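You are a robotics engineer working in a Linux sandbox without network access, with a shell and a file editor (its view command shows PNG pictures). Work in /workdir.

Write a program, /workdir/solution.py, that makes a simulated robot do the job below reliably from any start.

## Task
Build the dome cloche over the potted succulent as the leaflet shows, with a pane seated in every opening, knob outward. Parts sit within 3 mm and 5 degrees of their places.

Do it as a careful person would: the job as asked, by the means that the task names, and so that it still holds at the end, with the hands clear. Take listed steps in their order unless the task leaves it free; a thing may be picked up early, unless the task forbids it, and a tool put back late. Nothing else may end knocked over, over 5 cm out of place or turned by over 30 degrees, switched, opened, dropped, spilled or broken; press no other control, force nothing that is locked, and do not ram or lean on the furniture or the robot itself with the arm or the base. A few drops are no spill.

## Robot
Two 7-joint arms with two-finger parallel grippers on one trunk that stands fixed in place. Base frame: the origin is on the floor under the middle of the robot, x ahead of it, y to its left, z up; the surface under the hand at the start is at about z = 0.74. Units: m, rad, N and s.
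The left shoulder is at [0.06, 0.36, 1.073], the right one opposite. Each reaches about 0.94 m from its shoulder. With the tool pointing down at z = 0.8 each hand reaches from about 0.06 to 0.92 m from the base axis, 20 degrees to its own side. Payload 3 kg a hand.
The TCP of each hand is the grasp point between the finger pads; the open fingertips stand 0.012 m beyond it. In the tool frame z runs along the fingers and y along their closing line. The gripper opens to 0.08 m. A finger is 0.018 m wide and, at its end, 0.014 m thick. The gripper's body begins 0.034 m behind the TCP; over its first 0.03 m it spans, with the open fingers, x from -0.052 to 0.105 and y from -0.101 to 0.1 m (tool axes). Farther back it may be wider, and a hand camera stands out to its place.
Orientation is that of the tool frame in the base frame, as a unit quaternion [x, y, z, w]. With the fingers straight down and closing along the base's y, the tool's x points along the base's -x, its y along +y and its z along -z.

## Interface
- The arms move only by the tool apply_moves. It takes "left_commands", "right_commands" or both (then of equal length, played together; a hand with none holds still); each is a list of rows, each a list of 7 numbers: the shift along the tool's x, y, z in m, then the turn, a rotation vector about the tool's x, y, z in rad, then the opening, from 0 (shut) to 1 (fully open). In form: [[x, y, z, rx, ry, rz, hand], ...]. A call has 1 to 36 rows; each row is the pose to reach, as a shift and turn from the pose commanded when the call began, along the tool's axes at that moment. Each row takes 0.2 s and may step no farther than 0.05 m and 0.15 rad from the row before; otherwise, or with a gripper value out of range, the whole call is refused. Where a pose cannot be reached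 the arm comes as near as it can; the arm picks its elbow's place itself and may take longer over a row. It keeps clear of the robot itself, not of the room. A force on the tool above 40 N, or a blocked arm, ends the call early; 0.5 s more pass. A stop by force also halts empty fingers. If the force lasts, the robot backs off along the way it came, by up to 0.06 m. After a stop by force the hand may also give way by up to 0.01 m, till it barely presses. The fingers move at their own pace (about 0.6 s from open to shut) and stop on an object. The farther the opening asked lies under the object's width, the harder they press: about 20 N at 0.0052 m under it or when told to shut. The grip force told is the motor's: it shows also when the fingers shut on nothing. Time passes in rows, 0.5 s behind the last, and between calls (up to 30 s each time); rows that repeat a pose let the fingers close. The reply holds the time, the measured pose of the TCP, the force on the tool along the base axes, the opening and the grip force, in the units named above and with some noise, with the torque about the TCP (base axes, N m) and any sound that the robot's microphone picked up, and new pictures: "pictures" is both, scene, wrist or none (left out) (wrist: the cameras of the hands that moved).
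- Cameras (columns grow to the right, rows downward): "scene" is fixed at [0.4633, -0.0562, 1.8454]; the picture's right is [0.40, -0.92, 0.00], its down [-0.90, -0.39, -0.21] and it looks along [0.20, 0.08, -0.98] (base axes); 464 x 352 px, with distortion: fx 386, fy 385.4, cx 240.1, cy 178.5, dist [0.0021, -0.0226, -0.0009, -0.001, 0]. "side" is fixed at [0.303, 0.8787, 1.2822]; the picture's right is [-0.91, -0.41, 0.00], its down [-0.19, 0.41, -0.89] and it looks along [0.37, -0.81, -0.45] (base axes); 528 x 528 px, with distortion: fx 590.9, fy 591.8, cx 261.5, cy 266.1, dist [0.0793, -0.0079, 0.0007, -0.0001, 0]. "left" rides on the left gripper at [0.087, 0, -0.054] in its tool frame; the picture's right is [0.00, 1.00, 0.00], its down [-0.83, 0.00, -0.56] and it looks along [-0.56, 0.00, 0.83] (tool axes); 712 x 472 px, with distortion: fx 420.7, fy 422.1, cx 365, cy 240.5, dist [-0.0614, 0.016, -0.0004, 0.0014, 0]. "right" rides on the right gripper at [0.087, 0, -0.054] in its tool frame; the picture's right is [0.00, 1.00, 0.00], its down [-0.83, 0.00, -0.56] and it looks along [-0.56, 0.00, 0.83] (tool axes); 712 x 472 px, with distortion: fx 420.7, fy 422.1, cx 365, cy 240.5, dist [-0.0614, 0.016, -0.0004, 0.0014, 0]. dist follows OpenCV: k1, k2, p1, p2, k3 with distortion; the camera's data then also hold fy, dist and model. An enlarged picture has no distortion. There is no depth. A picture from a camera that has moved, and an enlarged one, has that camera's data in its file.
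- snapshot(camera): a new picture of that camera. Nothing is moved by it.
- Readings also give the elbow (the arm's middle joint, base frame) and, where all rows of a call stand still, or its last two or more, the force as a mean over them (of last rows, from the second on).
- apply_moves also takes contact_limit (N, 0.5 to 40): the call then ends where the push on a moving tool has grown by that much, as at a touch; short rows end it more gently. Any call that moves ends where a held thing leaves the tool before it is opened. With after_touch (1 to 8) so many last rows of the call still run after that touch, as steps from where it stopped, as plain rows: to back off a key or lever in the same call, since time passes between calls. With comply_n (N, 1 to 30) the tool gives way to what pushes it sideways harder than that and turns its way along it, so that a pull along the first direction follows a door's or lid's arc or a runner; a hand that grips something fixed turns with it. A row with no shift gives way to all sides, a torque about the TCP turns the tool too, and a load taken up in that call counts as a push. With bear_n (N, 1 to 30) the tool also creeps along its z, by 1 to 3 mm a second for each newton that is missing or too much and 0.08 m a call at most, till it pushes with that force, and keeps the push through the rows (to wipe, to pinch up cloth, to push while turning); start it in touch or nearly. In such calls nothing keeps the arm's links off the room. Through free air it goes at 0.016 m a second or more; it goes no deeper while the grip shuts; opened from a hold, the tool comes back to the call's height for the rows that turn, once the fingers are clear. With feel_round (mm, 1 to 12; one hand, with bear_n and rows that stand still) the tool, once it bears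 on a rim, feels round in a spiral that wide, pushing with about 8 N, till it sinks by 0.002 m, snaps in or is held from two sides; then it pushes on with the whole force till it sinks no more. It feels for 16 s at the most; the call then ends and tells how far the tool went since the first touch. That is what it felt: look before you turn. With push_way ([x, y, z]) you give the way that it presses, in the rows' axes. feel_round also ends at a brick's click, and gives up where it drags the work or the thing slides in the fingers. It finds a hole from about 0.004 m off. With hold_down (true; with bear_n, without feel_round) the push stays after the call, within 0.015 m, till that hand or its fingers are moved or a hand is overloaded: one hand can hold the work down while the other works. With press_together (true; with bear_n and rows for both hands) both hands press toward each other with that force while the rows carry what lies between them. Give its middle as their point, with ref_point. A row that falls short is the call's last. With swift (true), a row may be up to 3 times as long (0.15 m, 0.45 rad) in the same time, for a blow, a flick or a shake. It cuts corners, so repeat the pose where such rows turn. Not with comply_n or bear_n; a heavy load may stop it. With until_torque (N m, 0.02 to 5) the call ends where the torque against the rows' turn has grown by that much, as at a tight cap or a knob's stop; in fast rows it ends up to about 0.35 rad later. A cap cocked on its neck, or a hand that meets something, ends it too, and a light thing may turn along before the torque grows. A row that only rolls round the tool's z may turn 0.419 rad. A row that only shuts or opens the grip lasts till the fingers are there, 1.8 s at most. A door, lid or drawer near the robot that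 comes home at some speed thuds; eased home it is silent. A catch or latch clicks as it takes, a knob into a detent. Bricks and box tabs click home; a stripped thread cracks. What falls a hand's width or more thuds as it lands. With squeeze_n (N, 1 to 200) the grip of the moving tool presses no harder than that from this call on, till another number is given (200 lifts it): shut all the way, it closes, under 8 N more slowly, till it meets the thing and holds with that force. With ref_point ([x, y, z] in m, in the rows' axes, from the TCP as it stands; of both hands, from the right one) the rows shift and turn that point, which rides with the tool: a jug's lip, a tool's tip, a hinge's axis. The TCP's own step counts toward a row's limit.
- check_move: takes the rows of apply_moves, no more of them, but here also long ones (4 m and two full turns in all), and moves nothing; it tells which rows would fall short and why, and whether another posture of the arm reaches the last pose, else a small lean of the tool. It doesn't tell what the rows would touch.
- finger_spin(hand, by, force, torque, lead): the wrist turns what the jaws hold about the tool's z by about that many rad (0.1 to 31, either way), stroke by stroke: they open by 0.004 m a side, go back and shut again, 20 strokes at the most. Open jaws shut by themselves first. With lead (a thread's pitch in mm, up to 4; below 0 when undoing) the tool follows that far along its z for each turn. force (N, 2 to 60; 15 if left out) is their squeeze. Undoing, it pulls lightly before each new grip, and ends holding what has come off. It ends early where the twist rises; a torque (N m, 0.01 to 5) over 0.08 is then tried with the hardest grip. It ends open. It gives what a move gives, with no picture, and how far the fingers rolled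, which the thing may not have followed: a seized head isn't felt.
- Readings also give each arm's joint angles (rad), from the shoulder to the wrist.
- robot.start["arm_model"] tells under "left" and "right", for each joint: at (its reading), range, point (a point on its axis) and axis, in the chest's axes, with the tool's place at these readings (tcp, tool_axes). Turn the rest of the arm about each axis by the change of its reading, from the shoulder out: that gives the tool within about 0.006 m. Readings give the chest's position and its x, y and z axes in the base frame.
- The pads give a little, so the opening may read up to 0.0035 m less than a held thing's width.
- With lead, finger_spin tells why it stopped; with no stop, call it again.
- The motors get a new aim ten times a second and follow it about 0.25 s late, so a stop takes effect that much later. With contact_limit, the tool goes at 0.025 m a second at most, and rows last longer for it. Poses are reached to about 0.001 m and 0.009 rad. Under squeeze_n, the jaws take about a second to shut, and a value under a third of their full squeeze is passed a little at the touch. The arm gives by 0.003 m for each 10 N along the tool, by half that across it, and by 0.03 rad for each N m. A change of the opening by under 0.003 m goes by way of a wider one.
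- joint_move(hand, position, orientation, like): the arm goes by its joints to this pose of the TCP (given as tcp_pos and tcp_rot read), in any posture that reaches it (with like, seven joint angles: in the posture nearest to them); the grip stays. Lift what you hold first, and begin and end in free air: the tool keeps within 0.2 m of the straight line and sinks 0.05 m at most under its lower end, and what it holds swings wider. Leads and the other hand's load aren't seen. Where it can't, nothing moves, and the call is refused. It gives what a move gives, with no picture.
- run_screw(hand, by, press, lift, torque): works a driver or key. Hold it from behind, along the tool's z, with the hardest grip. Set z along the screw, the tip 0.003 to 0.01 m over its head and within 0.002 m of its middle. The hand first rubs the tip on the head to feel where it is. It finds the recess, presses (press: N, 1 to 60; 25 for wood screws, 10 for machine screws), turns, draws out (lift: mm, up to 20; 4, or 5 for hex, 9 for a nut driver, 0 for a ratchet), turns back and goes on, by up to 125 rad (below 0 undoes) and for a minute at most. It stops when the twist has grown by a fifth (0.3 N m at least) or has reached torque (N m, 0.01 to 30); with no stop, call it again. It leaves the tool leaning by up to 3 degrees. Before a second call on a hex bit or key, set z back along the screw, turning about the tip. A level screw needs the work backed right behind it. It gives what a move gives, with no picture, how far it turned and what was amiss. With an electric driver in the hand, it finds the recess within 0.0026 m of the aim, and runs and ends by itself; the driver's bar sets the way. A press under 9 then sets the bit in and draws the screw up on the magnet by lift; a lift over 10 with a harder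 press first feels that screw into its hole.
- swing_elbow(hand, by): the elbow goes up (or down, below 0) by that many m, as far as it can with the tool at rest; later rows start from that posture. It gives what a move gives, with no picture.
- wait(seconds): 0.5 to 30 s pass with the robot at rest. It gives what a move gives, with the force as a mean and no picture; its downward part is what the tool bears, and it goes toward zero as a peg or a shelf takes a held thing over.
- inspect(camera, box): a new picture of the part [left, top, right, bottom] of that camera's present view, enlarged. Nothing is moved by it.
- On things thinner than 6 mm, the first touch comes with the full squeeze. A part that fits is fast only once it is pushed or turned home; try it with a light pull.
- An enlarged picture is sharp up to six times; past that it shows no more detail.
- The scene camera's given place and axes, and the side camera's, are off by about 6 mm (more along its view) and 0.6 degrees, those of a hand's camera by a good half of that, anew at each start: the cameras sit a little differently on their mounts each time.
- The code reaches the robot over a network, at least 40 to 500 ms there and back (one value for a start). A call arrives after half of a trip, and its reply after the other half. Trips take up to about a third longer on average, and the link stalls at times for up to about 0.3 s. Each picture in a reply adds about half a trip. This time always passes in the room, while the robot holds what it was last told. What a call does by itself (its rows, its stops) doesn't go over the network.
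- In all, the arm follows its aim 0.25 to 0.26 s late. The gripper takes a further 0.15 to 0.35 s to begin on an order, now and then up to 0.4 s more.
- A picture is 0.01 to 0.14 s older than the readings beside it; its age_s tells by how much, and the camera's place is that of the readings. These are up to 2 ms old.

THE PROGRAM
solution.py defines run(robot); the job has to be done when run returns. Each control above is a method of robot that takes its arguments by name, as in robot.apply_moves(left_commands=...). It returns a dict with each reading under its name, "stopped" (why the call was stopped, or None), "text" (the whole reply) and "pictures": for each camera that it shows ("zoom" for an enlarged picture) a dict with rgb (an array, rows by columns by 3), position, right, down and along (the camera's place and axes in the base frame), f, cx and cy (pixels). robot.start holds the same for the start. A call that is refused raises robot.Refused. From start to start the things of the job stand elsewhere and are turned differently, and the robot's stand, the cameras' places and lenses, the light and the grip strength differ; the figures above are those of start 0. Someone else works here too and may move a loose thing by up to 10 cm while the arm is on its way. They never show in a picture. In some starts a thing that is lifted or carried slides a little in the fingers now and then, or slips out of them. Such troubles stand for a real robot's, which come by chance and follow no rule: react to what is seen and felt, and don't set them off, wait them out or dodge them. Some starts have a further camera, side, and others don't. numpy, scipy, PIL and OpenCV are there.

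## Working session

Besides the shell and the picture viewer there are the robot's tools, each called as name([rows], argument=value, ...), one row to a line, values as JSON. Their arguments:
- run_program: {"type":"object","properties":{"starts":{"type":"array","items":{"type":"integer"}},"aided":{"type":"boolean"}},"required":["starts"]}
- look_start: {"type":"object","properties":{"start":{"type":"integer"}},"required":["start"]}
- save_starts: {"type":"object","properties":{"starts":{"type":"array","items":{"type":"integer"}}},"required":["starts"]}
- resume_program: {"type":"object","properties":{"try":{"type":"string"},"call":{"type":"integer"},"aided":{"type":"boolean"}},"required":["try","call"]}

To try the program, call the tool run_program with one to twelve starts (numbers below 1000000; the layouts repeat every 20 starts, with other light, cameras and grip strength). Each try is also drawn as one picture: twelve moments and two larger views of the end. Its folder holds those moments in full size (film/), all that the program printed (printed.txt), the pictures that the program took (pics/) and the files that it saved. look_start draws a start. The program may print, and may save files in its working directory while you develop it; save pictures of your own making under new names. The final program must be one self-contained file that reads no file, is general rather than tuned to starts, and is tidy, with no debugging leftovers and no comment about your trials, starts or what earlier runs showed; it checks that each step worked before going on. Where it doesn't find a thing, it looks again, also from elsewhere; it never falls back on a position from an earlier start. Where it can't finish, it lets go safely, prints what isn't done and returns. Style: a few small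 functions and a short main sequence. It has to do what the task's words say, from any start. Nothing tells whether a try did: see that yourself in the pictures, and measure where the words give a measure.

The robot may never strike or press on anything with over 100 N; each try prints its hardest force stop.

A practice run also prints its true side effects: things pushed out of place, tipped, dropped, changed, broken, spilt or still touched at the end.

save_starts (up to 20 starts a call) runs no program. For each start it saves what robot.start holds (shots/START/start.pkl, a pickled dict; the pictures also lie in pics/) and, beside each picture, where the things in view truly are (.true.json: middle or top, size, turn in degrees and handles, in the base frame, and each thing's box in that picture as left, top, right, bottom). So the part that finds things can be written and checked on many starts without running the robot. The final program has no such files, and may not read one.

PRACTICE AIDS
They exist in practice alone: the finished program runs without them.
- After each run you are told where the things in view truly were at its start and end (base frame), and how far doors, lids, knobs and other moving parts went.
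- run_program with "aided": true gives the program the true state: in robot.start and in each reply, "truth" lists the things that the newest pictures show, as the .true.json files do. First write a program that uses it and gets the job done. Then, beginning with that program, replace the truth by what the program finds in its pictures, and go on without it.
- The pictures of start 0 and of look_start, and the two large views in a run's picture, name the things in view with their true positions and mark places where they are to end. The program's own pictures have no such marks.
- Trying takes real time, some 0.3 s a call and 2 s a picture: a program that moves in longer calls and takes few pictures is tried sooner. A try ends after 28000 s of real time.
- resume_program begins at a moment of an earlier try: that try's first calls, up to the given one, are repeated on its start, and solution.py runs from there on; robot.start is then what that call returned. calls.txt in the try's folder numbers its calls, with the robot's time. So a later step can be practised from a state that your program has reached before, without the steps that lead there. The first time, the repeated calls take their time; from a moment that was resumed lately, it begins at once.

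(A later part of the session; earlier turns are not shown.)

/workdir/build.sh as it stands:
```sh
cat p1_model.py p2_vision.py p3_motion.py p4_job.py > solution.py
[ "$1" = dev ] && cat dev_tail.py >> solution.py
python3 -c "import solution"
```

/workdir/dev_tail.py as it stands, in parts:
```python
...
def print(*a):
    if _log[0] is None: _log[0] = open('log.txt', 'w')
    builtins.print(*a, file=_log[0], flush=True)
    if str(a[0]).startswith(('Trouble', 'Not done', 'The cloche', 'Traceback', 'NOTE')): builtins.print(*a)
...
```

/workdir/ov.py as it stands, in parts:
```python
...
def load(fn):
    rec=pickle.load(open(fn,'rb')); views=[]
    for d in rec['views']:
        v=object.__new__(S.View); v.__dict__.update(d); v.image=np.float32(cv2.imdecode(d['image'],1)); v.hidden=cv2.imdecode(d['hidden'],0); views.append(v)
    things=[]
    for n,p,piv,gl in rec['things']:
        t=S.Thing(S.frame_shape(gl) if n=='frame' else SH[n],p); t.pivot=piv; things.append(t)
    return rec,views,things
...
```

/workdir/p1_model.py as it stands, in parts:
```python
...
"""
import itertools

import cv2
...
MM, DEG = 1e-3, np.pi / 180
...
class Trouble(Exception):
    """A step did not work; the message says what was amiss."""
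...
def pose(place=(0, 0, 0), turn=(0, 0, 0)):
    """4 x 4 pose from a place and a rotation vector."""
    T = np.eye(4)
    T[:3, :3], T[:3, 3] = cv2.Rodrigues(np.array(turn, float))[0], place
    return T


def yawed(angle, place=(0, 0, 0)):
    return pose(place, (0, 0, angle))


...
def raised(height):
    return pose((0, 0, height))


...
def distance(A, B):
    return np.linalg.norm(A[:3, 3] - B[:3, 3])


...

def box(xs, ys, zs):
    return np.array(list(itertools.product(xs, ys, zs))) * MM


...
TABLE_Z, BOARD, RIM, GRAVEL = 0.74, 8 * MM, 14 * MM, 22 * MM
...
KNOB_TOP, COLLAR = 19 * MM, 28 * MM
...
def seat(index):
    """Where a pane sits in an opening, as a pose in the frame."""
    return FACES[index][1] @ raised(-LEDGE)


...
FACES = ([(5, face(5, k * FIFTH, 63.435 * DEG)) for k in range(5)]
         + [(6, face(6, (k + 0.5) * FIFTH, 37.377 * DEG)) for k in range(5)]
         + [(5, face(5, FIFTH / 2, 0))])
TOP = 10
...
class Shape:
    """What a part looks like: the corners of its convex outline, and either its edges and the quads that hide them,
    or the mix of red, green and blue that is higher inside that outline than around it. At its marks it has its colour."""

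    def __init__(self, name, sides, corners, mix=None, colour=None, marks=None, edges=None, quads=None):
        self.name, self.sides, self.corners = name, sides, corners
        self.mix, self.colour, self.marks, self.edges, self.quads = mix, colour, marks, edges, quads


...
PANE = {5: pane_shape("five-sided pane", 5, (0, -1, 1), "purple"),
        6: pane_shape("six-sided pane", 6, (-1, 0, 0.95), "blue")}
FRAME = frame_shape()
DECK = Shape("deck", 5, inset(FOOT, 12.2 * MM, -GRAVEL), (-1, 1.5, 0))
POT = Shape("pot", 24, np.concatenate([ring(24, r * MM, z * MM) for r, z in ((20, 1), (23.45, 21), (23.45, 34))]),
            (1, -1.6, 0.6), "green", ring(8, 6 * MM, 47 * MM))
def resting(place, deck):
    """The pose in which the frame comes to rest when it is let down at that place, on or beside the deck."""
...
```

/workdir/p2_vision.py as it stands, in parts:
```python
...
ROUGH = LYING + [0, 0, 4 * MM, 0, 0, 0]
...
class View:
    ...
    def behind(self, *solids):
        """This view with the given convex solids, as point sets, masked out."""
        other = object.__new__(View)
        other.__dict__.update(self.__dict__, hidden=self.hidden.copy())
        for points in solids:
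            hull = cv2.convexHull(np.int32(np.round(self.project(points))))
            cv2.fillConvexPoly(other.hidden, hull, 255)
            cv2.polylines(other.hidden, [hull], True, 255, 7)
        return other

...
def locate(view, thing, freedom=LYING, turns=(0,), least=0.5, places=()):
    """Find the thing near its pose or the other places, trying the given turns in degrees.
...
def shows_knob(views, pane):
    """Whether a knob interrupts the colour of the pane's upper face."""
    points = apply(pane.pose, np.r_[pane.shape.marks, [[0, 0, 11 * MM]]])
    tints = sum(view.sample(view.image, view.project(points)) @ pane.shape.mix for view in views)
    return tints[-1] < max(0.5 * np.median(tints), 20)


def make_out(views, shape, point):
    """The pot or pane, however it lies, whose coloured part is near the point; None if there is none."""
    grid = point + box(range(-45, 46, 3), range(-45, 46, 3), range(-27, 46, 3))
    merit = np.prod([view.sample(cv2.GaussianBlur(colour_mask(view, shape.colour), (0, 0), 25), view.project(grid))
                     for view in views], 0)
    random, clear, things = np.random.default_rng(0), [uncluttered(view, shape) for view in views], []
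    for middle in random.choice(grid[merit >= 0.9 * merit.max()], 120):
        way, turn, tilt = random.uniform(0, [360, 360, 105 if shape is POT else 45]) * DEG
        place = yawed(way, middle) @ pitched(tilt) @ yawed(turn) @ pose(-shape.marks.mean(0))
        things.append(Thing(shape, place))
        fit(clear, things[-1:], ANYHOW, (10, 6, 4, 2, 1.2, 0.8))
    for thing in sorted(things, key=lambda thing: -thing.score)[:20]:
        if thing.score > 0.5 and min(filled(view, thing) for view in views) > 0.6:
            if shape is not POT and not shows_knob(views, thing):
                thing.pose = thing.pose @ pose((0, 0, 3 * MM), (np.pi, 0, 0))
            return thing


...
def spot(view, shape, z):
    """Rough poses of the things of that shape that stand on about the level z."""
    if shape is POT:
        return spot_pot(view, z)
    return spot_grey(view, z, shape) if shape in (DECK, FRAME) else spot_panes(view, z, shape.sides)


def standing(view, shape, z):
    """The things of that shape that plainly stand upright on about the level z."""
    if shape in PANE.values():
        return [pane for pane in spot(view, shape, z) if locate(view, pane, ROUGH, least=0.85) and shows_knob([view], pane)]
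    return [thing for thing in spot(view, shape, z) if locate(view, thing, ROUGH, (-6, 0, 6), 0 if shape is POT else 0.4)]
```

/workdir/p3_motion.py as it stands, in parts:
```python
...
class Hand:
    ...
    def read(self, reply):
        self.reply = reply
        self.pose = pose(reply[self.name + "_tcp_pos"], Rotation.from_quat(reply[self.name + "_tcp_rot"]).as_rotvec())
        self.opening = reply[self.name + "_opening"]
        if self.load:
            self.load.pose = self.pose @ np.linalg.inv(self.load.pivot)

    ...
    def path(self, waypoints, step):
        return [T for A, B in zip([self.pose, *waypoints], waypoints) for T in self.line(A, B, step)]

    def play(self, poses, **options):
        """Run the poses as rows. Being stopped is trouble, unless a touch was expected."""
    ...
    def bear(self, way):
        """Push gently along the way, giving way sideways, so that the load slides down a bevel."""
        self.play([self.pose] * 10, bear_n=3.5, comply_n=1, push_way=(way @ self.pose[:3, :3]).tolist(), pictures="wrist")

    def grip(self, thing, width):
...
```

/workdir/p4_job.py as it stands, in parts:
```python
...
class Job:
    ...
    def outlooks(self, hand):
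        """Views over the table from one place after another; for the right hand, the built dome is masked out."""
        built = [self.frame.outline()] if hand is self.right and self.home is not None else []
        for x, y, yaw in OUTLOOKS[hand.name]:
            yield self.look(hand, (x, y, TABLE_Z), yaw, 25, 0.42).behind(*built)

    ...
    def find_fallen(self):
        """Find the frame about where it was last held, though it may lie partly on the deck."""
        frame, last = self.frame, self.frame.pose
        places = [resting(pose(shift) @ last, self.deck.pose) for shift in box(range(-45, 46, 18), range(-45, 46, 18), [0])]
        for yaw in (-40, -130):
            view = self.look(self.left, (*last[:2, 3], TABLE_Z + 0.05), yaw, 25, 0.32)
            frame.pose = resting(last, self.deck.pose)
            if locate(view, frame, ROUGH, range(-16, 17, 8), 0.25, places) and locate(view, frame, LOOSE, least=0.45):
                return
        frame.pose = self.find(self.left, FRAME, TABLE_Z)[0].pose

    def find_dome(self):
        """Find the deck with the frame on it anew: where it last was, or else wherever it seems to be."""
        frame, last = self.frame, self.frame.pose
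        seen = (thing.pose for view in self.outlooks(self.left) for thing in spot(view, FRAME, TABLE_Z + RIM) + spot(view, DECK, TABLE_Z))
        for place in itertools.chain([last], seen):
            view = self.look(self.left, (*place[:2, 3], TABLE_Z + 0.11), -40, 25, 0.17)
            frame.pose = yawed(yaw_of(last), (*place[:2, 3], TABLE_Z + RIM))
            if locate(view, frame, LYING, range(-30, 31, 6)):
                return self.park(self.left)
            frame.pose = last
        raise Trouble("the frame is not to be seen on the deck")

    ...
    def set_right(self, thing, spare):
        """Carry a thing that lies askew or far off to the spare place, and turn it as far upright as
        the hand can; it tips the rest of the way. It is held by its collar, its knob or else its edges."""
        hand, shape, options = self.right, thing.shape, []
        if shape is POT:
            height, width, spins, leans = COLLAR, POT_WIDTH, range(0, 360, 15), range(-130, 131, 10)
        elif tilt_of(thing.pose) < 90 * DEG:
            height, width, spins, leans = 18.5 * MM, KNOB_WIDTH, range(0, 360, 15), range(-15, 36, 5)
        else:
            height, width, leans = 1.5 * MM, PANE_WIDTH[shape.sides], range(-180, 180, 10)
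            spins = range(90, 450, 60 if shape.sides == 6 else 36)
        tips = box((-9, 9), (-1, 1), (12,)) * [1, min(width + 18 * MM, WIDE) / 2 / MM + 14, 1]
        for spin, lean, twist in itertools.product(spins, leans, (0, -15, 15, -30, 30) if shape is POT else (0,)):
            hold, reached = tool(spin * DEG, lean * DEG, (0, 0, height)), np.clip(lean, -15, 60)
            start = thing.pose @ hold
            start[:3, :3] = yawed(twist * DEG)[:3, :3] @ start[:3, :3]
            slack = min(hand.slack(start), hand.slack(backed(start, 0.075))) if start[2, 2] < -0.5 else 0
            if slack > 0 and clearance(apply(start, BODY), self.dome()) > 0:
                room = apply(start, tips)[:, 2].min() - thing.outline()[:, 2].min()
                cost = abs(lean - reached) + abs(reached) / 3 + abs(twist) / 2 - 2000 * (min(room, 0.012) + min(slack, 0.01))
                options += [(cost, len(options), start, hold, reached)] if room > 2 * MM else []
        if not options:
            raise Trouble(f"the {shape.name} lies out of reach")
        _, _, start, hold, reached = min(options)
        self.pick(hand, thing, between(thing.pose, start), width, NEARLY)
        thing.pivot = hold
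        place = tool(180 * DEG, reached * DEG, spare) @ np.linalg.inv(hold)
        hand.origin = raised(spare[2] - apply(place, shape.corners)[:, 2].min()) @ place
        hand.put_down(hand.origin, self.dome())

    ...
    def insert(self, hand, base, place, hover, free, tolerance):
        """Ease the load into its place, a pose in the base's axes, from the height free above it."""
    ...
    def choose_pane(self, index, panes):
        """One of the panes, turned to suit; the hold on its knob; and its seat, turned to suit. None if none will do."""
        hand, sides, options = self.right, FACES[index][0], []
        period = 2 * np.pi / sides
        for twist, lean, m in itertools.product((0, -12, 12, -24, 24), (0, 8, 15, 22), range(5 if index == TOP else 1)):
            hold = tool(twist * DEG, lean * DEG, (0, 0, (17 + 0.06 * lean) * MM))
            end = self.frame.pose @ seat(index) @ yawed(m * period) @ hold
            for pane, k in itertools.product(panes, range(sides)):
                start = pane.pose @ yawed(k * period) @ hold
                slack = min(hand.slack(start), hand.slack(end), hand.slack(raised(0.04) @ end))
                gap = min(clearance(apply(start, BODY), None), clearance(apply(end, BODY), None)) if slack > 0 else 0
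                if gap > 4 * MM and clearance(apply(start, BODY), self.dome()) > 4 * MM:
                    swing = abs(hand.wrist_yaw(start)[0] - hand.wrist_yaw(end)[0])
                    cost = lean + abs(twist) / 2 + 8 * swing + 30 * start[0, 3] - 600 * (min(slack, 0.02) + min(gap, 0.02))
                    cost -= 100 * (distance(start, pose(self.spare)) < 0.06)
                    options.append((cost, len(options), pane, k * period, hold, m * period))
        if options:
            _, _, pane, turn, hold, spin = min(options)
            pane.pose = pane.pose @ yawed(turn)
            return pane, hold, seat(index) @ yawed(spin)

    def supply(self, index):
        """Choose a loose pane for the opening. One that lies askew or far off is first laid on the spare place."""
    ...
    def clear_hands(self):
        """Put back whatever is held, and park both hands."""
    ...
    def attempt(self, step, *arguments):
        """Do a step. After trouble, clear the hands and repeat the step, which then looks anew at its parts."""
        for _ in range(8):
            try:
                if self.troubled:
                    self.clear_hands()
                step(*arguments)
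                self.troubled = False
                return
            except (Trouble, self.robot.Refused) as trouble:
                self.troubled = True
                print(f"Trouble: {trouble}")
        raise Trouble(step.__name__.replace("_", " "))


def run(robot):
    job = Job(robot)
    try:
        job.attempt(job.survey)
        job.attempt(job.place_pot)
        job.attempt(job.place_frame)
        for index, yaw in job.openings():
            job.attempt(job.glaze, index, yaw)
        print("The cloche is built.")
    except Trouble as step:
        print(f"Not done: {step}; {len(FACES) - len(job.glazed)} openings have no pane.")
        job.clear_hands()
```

```bash
cd /workdir && grep -n -A22 "DROPPED six" runs/017_start18/log.txt | cut -c1-260; echo; grep -n -A28 "DROPPED six" runs/017_start19/log.txt | cut -c1-260
```

```text
312:  DROPPED six-sided pane [670.2  76.9 845.2] y176.4 t28.2
313-t494 r move<travel<glaze n10 [661.6  78.7 862.6] y176.2 t28.3 e[-13.4  53.5   7.6] op43.3/0 F[-0.3 -0.7 -0.1] M0.02 q[ 1.2  0.9 -0.6  1.7  0.2  0.4 -2.4] 
314-Trouble: (simulated) the six-sided pane slipped out
315-t495 r release<clear_hands<attempt n2 [661.6  78.6 862.6] y176.2 t28.3 e[0.  0.1 0. ] op53.1/0 F[-0.1 -0.2 -0.1] M0.04 q[ 1.2  0.9 -0.6  1.7  0.2  0.4 -2.4] 
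316-t497 r move<release<clear_hands n7 [625.8  79.  928.6] y176.2 t28.3 e[-0.2  2.1 -0.1] op53.1/0 F[ 0.   0.4 -0.4] M0.04 q[ 1.4  0.7 -0.8  1.8  0.2  0.5 -2.4] 
317-t500 r move<travel<park n9 [ 620.9 -237.5  949.9] y149.6 t0.5 e[-0.5 -2.6  0.1] op53.1/0 F[-0.3  0.3 -0.4] M0.03 q[ 1.   0.3 -0.9  2.1  0.4  0.9 -2.6] 
318-t503 l move<travel<look n11 [773.1 119.1 934.2] y-40.0 t10.2 e[-1.8  0.1  2.3] op28.6/0 F[ 0.6  0.8 -0.6] M0.03 q[ 0.4  1.  -0.1  0.9 -0.   1.4 -0.4] 
319-  LOC 116 fram ok s0.88 [766.6 124.4 754. ] y-75.7 t0.0 moved [-0.2 -0.2 -0. ] [0. 0. 0.] (find_dome<glaze)
320-t507 l move<travel<park n10 [621.8 421.5 950.8] y-44.8 t0.1 e[-0.2  2.3 -0.8] op28.6/0 F[ 0.7 -0.2 -0.3] M0.02 q[ 0.   0.2 -0.2  2.1  0.   0.8 -0.9] 
321-t510 r move<travel<pane_in n13 [632.2 131.1 881.8] y176.7 t52.4 e[-3.8  1.9 -0.8] op39.9/0 F[ 0.7 -0.1 -0.1] M0.03 q[ 1.6  1.1 -1.   1.8  0.2  0.2 -2. ] 
322-  LOC 117 fram ok s0.73 [767.2 125.  754. ] y-75.8 t0.0 moved [-0.5  0.7  0. ] [ 0.  -0.  -0.1] (pane_in<glaze)
323-  LOC 118 six- NO s0.00 [707.  128.9 829.4] y176.2 t37.4 moved [0. 0. 0.] [-0.  0.  0.] (pane_in<glaze)
324-t514 r move<travel<look n12 [ 749.5 -182.  1070.7] y174.8 t25.2 e[-0.6  1.2 -2.3] op39.9/0 F[ 0.1 -0.2 -0.4] M0.03 q[ 0.9  0.4 -0.7  1.8  0.2  0.6 -2.9] 
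325-t517 r move<travel<look n12 [554.8  86.  871.2] y-169.9 t24.9 e[ 1.7 -1.5  1.3] op39.9/0 F[-0.4  0.6  0. ] M0.06 q[ 1.3  0.6 -0.6  2.   0.1  0.2 -2.5] 
326-t520 r move<travel<look n13 [578.9  82.3 872.6] y120.0 t9.9 e[0.3 1.1 1.6] op39.9/0 F[ 0.4  0.1 -0.1] M0.03 q[ 1.3  0.8 -0.7  1.6  0.4  0.9 -1.6] 
327-  MADE 124 six- s1.00 [574.5  91.7 757.3] y-118.2 t180.0 truth ([0.574, 0.091, 0.749], 180)
328-Trouble: the six-sided pane lies out of reach
329-t524 r release<clear_hands<attempt n2 [578.9  82.4 872.6] y120.0 t9.9 e[-0.1 -0.1 -0. ] op49.9/0 F[ 1.1 -0.9  0. ] M0.02 q[ 1.3  0.8 -0.7  1.6  0.4  0.9 -1.6] 
330-t526 r move<release<clear_hands n7 [573.7  92.6 947.1] y120.1 t9.9 e[ 1.6 -0.6 -0.4] op49.9/0 F[ 0.   0.8 -0.1] M0.03 q[ 1.4  0.7 -0.8  1.6  0.4  1.1 -1.6] 
331-t529 r move<travel<park n10 [ 619.  -240.4  951.8] y150.0 t0.1 e[-0.7  0.8 -1.8] op49.9/0 F[0.3 0.  0. ] M0.03 q[ 1.   0.3 -0.9  2.1  0.3  0.8 -2.6] 
332-t532 l move<travel<look n11 [768.8 118.8 935.1] y-40.1 t9.9 e[ 1.1 -3.7  1.9] op28.6/0 F[0.  0.1 0.6] M0.04 q[ 0.4  0.9 -0.1  0.9 -0.   1.4 -0.4] 
333-  LOC 125 fram ok s0.85 [766.8 124.1 754. ] y-75.6 t0.0 moved [ 0.8 -0.6  0. ] [-0.  -0.   0.1] (find_dome<glaze)
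334-t536 l move<travel<park n10 [622.6 424.2 954.5] y-44.9 t0.2 e[ 1.1  4.8 -4.5] op28.6/0 F[-0.7 -0.5 -0.6] M0.05 q[ 0.   0.2 -0.1  2.1  0.   0.8 -0.9] 

390:  DROPPED six-sided pane [634.7 -76.4 777.5] y178.1 t0.3
391-t686 r move<travel<glaze n12 [635.1 -76.3 795.7] y177.9 t22.1 e[0.6 2.2 0. ] op42.9/0 F[0.3 0.1 0.1] M0.05 q[ 1.2  0.8 -0.6  2.   0.8  0.2 -3.1] 
392-Trouble: (simulated) the six-sided pane slipped out
393-t688 r release<clear_hands<attempt n2 [635.2 -76.3 795.8] y177.9 t22.1 e[ 0.1 -0.  -0.1] op52.9/0 F[-0.6 -0.1  0.2] M0.02 q[ 1.2  0.8 -0.6  2.   0.8  0.2 -3.1] 
394-t690 r move<release<clear_hands n6 [606.4 -75.5 864.7] y177.9 t22.1 e[-0.7  0.2  0.3] op52.9/0 F[ 0.2 -0.2  0.9] M0.04 q[ 1.4  0.6 -0.8  2.2  0.7  0.3 -3. ] 
395-t692 r move<travel<park n8 [ 621.1 -241.   950.5] y150.1 t0.1 e[ 1.5  0.3 -0.5] op52.9/0 F[-0.1  0.6 -0.6] M0.05 q[ 1.3  0.5 -1.1  2.1  0.6  0.9 -2.8] 
396-t695 l move<travel<look n11 [766.7 120.2 935.2] y-40.0 t10.4 e[ 0.8 -2.6  1.7] op22.6/0 F[ 0.3  0.7 -0.4] M0.02 q[ 0.2  0.9  0.2  0.9 -0.2  1.4 -0.3] 
397-  LOC 144 fram ok s0.75 [764.4 126.2 754. ] y70.3 t0.0 moved [ 0.4 -0.   0. ] [0.  0.  0.1] (find_dome<glaze)
398-t700 l move<travel<park n10 [617.6 421.8 951.4] y-44.8 t0.3 e[ 3.  -0.4 -1.4] op22.6/0 F[-0.6 -0.2  0.2] M0.02 q[-0.3  0.2  0.2  2.2 -0.   0.8 -0.9] 
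399-t703 r move<travel<pane_in n13 [632.8 132.2 882.3] y178.3 t52.3 e[-1.7 -2.1  1.2] op40.0/0 F[-0.4  0.  -0.1] M0.03 q[ 1.7  1.2 -1.1  1.7  0.6  0.2 -2.3] 
400-  LOC 145 fram ok s0.81 [764.7 126.2 754. ] y70.3 t0.0 moved [ 0.2 -0.3  0. ] [-0. -0.  0.] (pane_in<glaze)
401-  LOC 146 six- NO s0.00 [704.4 127.9 829.4] y178.3 t37.4 moved [0. 0. 0.] [-0. -0.  0.] (pane_in<glaze)
402-t707 r move<travel<look n12 [ 749.8 -181.2 1069.7] y175.2 t25.1 e[-0.8  0.3 -1.3] op40.0/0 F[0.1 0.  0.2] M0.03 q[ 1.2  0.5 -1.   1.8  0.5  0.7 -3.1] 
403-  LOC 147 six- NO s0.16 [646.1 -96.7 748. ] y2.1 t0.0 moved [-0.  0.  0.] [0. 0. 0.] (standing<gather)
404-t710 r move<travel<look n9 [ 628.5 -102.4  871.5] y-170.2 t25.0 e[ 2.  -0.2  1.2] op40.0/0 F[-0.4 -0.6 -0.3] M0.02 q[ 1.1  0.5 -0.6  2.2  0.7  0.1 -3.4] 
405-t714 r move<travel<look n13 [ 651.8 -104.2  874. ] y120.2 t9.9 e[-0.2  1.1  0.1] op40.0/0 F[-0.2 -0.8  0.2] M0.01 q[ 1.3  0.9 -1.   1.8  0.7  0.9 -2.1] 
406-  MADE 148 six- s0.90 [ 636.4 -106.   751.5] y2.5 t179.3 truth ([0.637, -0.106, 0.757], 0)
407-t720 r move<travel<look n8 [ 710.7   14.1 1068.6] y149.8 t24.9 e[ 0.9 -0.2  0.7] op40.0/0 F[-0.4 -0.1 -0.8] M0.04 q[ 1.3  0.9 -1.1  1.4  0.4  1.1 -2.3] 
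408-  LOC 149 six- NO s0.29 [993.5 171.8 748. ] y-0.7 t0.0 moved [0. 0. 0.] [0. 0. 0.] (standing<gather)
409-  LOC 150 six- NO s0.23 [658.5 -75.4 748. ] y25.9 t0.0 moved [ 0. -0.  0.] [ 0.  0. -0.] (standing<gather)
410-t722 r move<travel<look n8 [637.5 -75.1 872. ] y-169.8 t25.4 e[ 0.4 -2.6 -0.1] op40.0/0 F[ 1.  -0.4 -0.3] M0.05 q[ 1.1  0.6 -0.6  2.1  0.6  0.2 -3.3] 
411-t726 r move<travel<look n14 [663.7 -80.2 873.9] y120.0 t10.0 e[1.3 1.3 0.5] op40.0/0 F[ 0.2  0.3 -0.8] M0.07 q[ 1.3  0.9 -1.   1.7  0.7  0.9 -2. ] 
412-  MADE 151 six- s1.00 [653.1 -84.6 759.9] y-121.7 t19.8 truth ([0.655, -0.082, 0.768], 20)
413-Trouble: the six-sided pane lies out of reach
414-t730 r release<clear_hands<attempt n2 [663.5 -79.9 873.8] y120.0 t9.7 e[-0.4  0.   0. ] op49.9/0 F[0.3 0.2 0.4] M0.02 q[ 1.3  0.9 -1.   1.7  0.7  0.9 -2. ] 
415-t733 r move<release<clear_hands n7 [656.  -69.9 946.2] y120.0 t9.7 e[-0.   1.6  1.5] op49.9/0 F[0.6 1.  0.1] M0.02 q[ 1.4  0.8 -1.1  1.7  0.6  1.  -2. ] 
416-t735 r move<travel<park n7 [ 621.  -239.2  952.3] y150.2 t0.3 e[ 0.5 -1.2 -2.3] op49.9/0 F[ 0.5 -0.2  0.2] M0.02 q[ 1.3  0.5 -1.1  2.1  0.5  0.9 -2.8] 
417-t738 l move<travel<look n11 [771.4 120.5 935.6] y-40.0 t9.9 e[-2.3 -0.1  0.8] op22.6/0 F[ 1.1 -0.5  0.7] M0.02 q[ 0.2  1.   0.2  0.9 -0.2  1.4 -0.3] 
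418-  LOC 152 fram ok s0.74 [764.4 126.1 754. ] y70.3 t0.0 moved [-0.2  0.3 -0. ] [-0.  0. -0.] (find_dome<glaze)
```

```bash
cd /workdir && mkdir -p old/r017 && cp p*.py old/r017/ && awk 'length>120 {print FILENAME":"FNR": "length}' p1_model.py p2_vision.py p3_motion.py p4_job.py; python3 -m pyflakes --version; python3 -m pycodestyle --version; python3 -m flake8 --version; python3 - <<'E'
import json,glob,numpy as np
for s in range(20):
    t=json.load(open(glob.glob(f'shots/{s}/**/*scene*.true.json',recursive=True)[0]))
    t=t if isinstance(t,list) else t.get('things',t)
    d=[u for u in t if 'deck' in u['name'] or 'base' in u['name']]
    print(s,[(u['name'],u['centre']) for u in d], d and np.round(np.linalg.norm(np.array(d[0]['centre'][:2])-[.765,.125]),3))
E
```

```text
p1_model.py:152: 123
p2_vision.py:352: 124
p2_vision.py:353: 122
p3_motion.py:120: 122
p4_job.py:78: 124
p4_job.py:89: 138
p4_job.py:149: 125
p4_job.py:254: 121
p4_job.py:266: 123
0 [('cloche deck', [0.763, 0.124, 0.751])] 0.002
1 [('cloche deck', [0.794, 0.11, 0.751])] 0.033
2 [('cloche deck', [0.794, 0.099, 0.751])] 0.039
3 [('cloche deck', [0.796, 0.109, 0.751])] 0.035
4 [('cloche deck', [0.803, 0.111, 0.751])] 0.04
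5 [('cloche deck', [0.803, 0.137, 0.751])] 0.04
6 [('cloche deck', [0.806, 0.095, 0.751])] 0.051
7 [('cloche deck', [0.809, 0.144, 0.751])] 0.048
8 [('cloche deck', [0.778, 0.097, 0.751])] 0.031
9 [('cloche deck', [0.741, 0.142, 0.751])] 0.029
10 [('cloche deck', [0.769, 0.108, 0.751])] 0.017
11 [('cloche deck', [0.753, 0.116, 0.751])] 0.015
12 [('cloche deck', [0.745, 0.108, 0.751])] 0.026
13 [('cloche deck', [0.751, 0.09, 0.751])] 0.038
14 [('cloche deck', [0.769, 0.105, 0.751])] 0.02
15 [('cloche deck', [0.765, 0.112, 0.751])] 0.013
16 [('cloche deck', [0.762, 0.108, 0.751])] 0.017
17 [('cloche deck', [0.759, 0.1, 0.751])] 0.026
18 [('cloche deck', [0.786, 0.113, 0.751])] 0.024
19 [('cloche deck', [0.754, 0.12, 0.751])] 0.012
python3.13: No module named pyflakes
python3.13: No module named pycodestyle
python3.13: No module named flake8
```

```bash
cd /workdir && cat > /tmp/ed.py <<'E'
def sub(f, a, b):
    s = open(f).read(); assert s.count(a) == 1, (f, a, s.count(a)); open(f, 'w').write(s.replace(a, b))
E
python3 - <<'E'
import sys; sys.path.insert(0,'/tmp')
from ed import sub
sub('p1_model.py','import itertools\n','import copy\nimport itertools\n')
sub('p1_model.py','''    """What a part looks like: the corners of its convex outline, and either its edges and the quads that hide them,
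    or the mix of red, green and blue that is higher inside that outline than around it. At its marks it has its colour."""''',
'''    """What a part looks like: the corners of its convex outline, and either its edges and the quads that
    hide them, or the mix of red, green and blue that is higher inside that outline than around it.
    At its marks it has its colour."""''')
sub('p1_model.py','''def box(xs, ys, zs):
''','''def box(xs, ys, zs):
    """All points with the given coordinates, which are in mm."""
''')
sub('p2_vision.py','''        other = object.__new__(View)
        other.__dict__.update(self.__dict__, hidden=self.hidden.copy())
''','''        other = copy.copy(self)
        other.hidden = self.hidden.copy()
''')
sub('p2_vision.py','''            if shape is not POT and not shows_knob(views, thing):
                thing.pose = thing.pose @ pose((0, 0, 3 * MM), (np.pi, 0, 0))
            return thing
''','''            flipped = thing.pose @ pose((0, 0, 3 * MM), (np.pi, 0, 0))
            room_for_knob = (flipped @ raised(KNOB_TOP))[2, 3] > TABLE_Z - 4 * MM
            if shape is not POT and room_for_knob and not shows_knob(views, thing):
                thing.pose = flipped
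            return thing
    return None
''')
sub('p2_vision.py','''    if shape in PANE.values():
        return [pane for pane in spot(view, shape, z) if locate(view, pane, ROUGH, least=0.85) and shows_knob([view], pane)]
    return [thing for thing in spot(view, shape, z) if locate(view, thing, ROUGH, (-6, 0, 6), 0 if shape is POT else 0.4)]
''','''    things = spot(view, shape, z)
    if shape in PANE.values():
        return [pane for pane in things if locate(view, pane, ROUGH, least=0.85) and shows_knob([view], pane)]
    return [thing for thing in things if locate(view, thing, ROUGH, (-6, 0, 6), 0 if shape is POT else 0.4)]
''')
sub('p3_motion.py','''        self.play([self.pose] * 10, bear_n=3.5, comply_n=1, push_way=(way @ self.pose[:3, :3]).tolist(), pictures="wrist")
''','''        push_way = (way @ self.pose[:3, :3]).tolist()
        self.play([self.pose] * 10, bear_n=3.5, comply_n=1, push_way=push_way, pictures="wrist")
''')
sub('p4_job.py','''        places = [resting(pose(shift) @ last, self.deck.pose) for shift in box(range(-45, 46, 18), range(-45, 46, 18), [0])]
''','''        shifts = box(range(-45, 46, 18), range(-45, 46, 18), [0])
        places = [resting(pose(shift) @ last, self.deck.pose) for shift in shifts]
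''')
sub('p4_job.py','''        seen = (thing.pose for view in self.outlooks(self.left) for thing in spot(view, FRAME, TABLE_Z + RIM) + spot(view, DECK, TABLE_Z))
''','''        seen = (thing.pose for view in self.outlooks(self.left)
                for thing in spot(view, FRAME, TABLE_Z + RIM) + spot(view, DECK, TABLE_Z))
''')
sub('p4_job.py','''                cost = abs(lean - reached) + abs(reached) / 3 + abs(twist) / 2 - 2000 * (min(room, 0.012) + min(slack, 0.01))
''','''                cost = abs(lean - reached) + abs(reached) / 3 + abs(twist) / 2
                cost -= 2000 * (min(room, 0.012) + min(slack, 0.01))
''')
sub('p4_job.py','''raise Trouble(f"the {shape.name} lies out of reach")''','''raise Trouble(f"the {shape.name} cannot be gripped where it lies")''')
sub('p4_job.py','''        """One of the panes, turned to suit; the hold on its knob; and its seat, turned to suit. None if none will do."""
        hand, sides, options = self.right, FACES[index][0], []
        period = 2 * np.pi / sides
        for twist, lean, m in itertools.product((0, -12, 12, -24, 24), (0, 8, 15, 22), range(5 if index == TOP else 1)):
''','''        """The handiest of the panes, the hold on its knob and its seat, each turned to suit; None if none will do."""
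        hand, sides, options = self.right, FACES[index][0], []
        period, spins = 2 * np.pi / sides, range(5 if index == TOP else 1)
        for twist, lean, m in itertools.product((0, -12, 12, -24, 24), (0, 8, 15, 22), spins):
''')
sub('p4_job.py','''                    cost = lean + abs(twist) / 2 + 8 * swing + 30 * start[0, 3] - 600 * (min(slack, 0.02) + min(gap, 0.02))
                    cost -= 100 * (distance(start, pose(self.spare)) < 0.06)
                    options.append((cost, len(options), pane, k * period, hold, m * period))
        if options:
            _, _, pane, turn, hold, spin = min(options)
            pane.pose = pane.pose @ yawed(turn)
            return pane, hold, seat(index) @ yawed(spin)
''','''                    cost = lean + abs(twist) / 2 + 8 * swing + 30 * start[0, 3]
                    cost -= 600 * (min(slack, 0.02) + min(gap, 0.02)) + 100 * (distance(start, pose(self.spare)) < 0.06)
                    options.append((cost, len(options), pane, k * period, hold, m * period))
        if not options:
            return None
        _, _, pane, turn, hold, spin = min(options)
        pane.pose = pane.pose @ yawed(turn)
        return pane, hold, seat(index) @ yawed(spin)
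''')
sub('p4_job.py','''            except (Trouble, self.robot.Refused) as trouble:
''','''            except (Trouble, self.robot.Refused, ValueError, IndexError, cv2.error) as trouble:
''')
sub('p4_job.py','''        print(f"Not done: {step}; {len(FACES) - len(job.glazed)} openings have no pane.")
        job.clear_hands()''','''        print(f"Not done: {step}; {len(FACES) - len(job.glazed)} openings have no pane.")
        with contextlib.suppress(Trouble):
            job.attempt(job.clear_hands)
''')
sub('p1_model.py','import copy\n','import contextlib\nimport copy\n')
E
tail -c 300 p1_model.py | cat -A | tail -5; tail -c 200 p2_vision.py | cat -A | tail -4; tail -c 200 p3_motion.py | cat -A | tail -4; sh build.sh dev; awk 'length>120 {print FILENAME":"FNR": "length}' p?_*.py
```

```text
    ground = np.select([radii < 0.1, radii < 0.123], [GRAVEL, RIM], 0)$
    x_slope, y_slope, z = linprog([0, 0, 1], -foot, -ground, bounds=(None, None)).x$
    return pose((*place[:2, 3], TABLE_Z + z), (y_slope, -x_slope, 0)) @ yawed(yaw_of(place))$
$
$
or pane in things if locate(view, pane, ROUGH, least=0.85) and shows_knob([view], pane)]$
    return [thing for thing in things if locate(view, thing, ROUGH, (-6, 0, 6), 0 if shape is POT else 0.4)]$
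$
$
                return T$
        raise Trouble(f"the {self.name} hand cannot get a view of {np.round(point, 2)}")$
$
$
```

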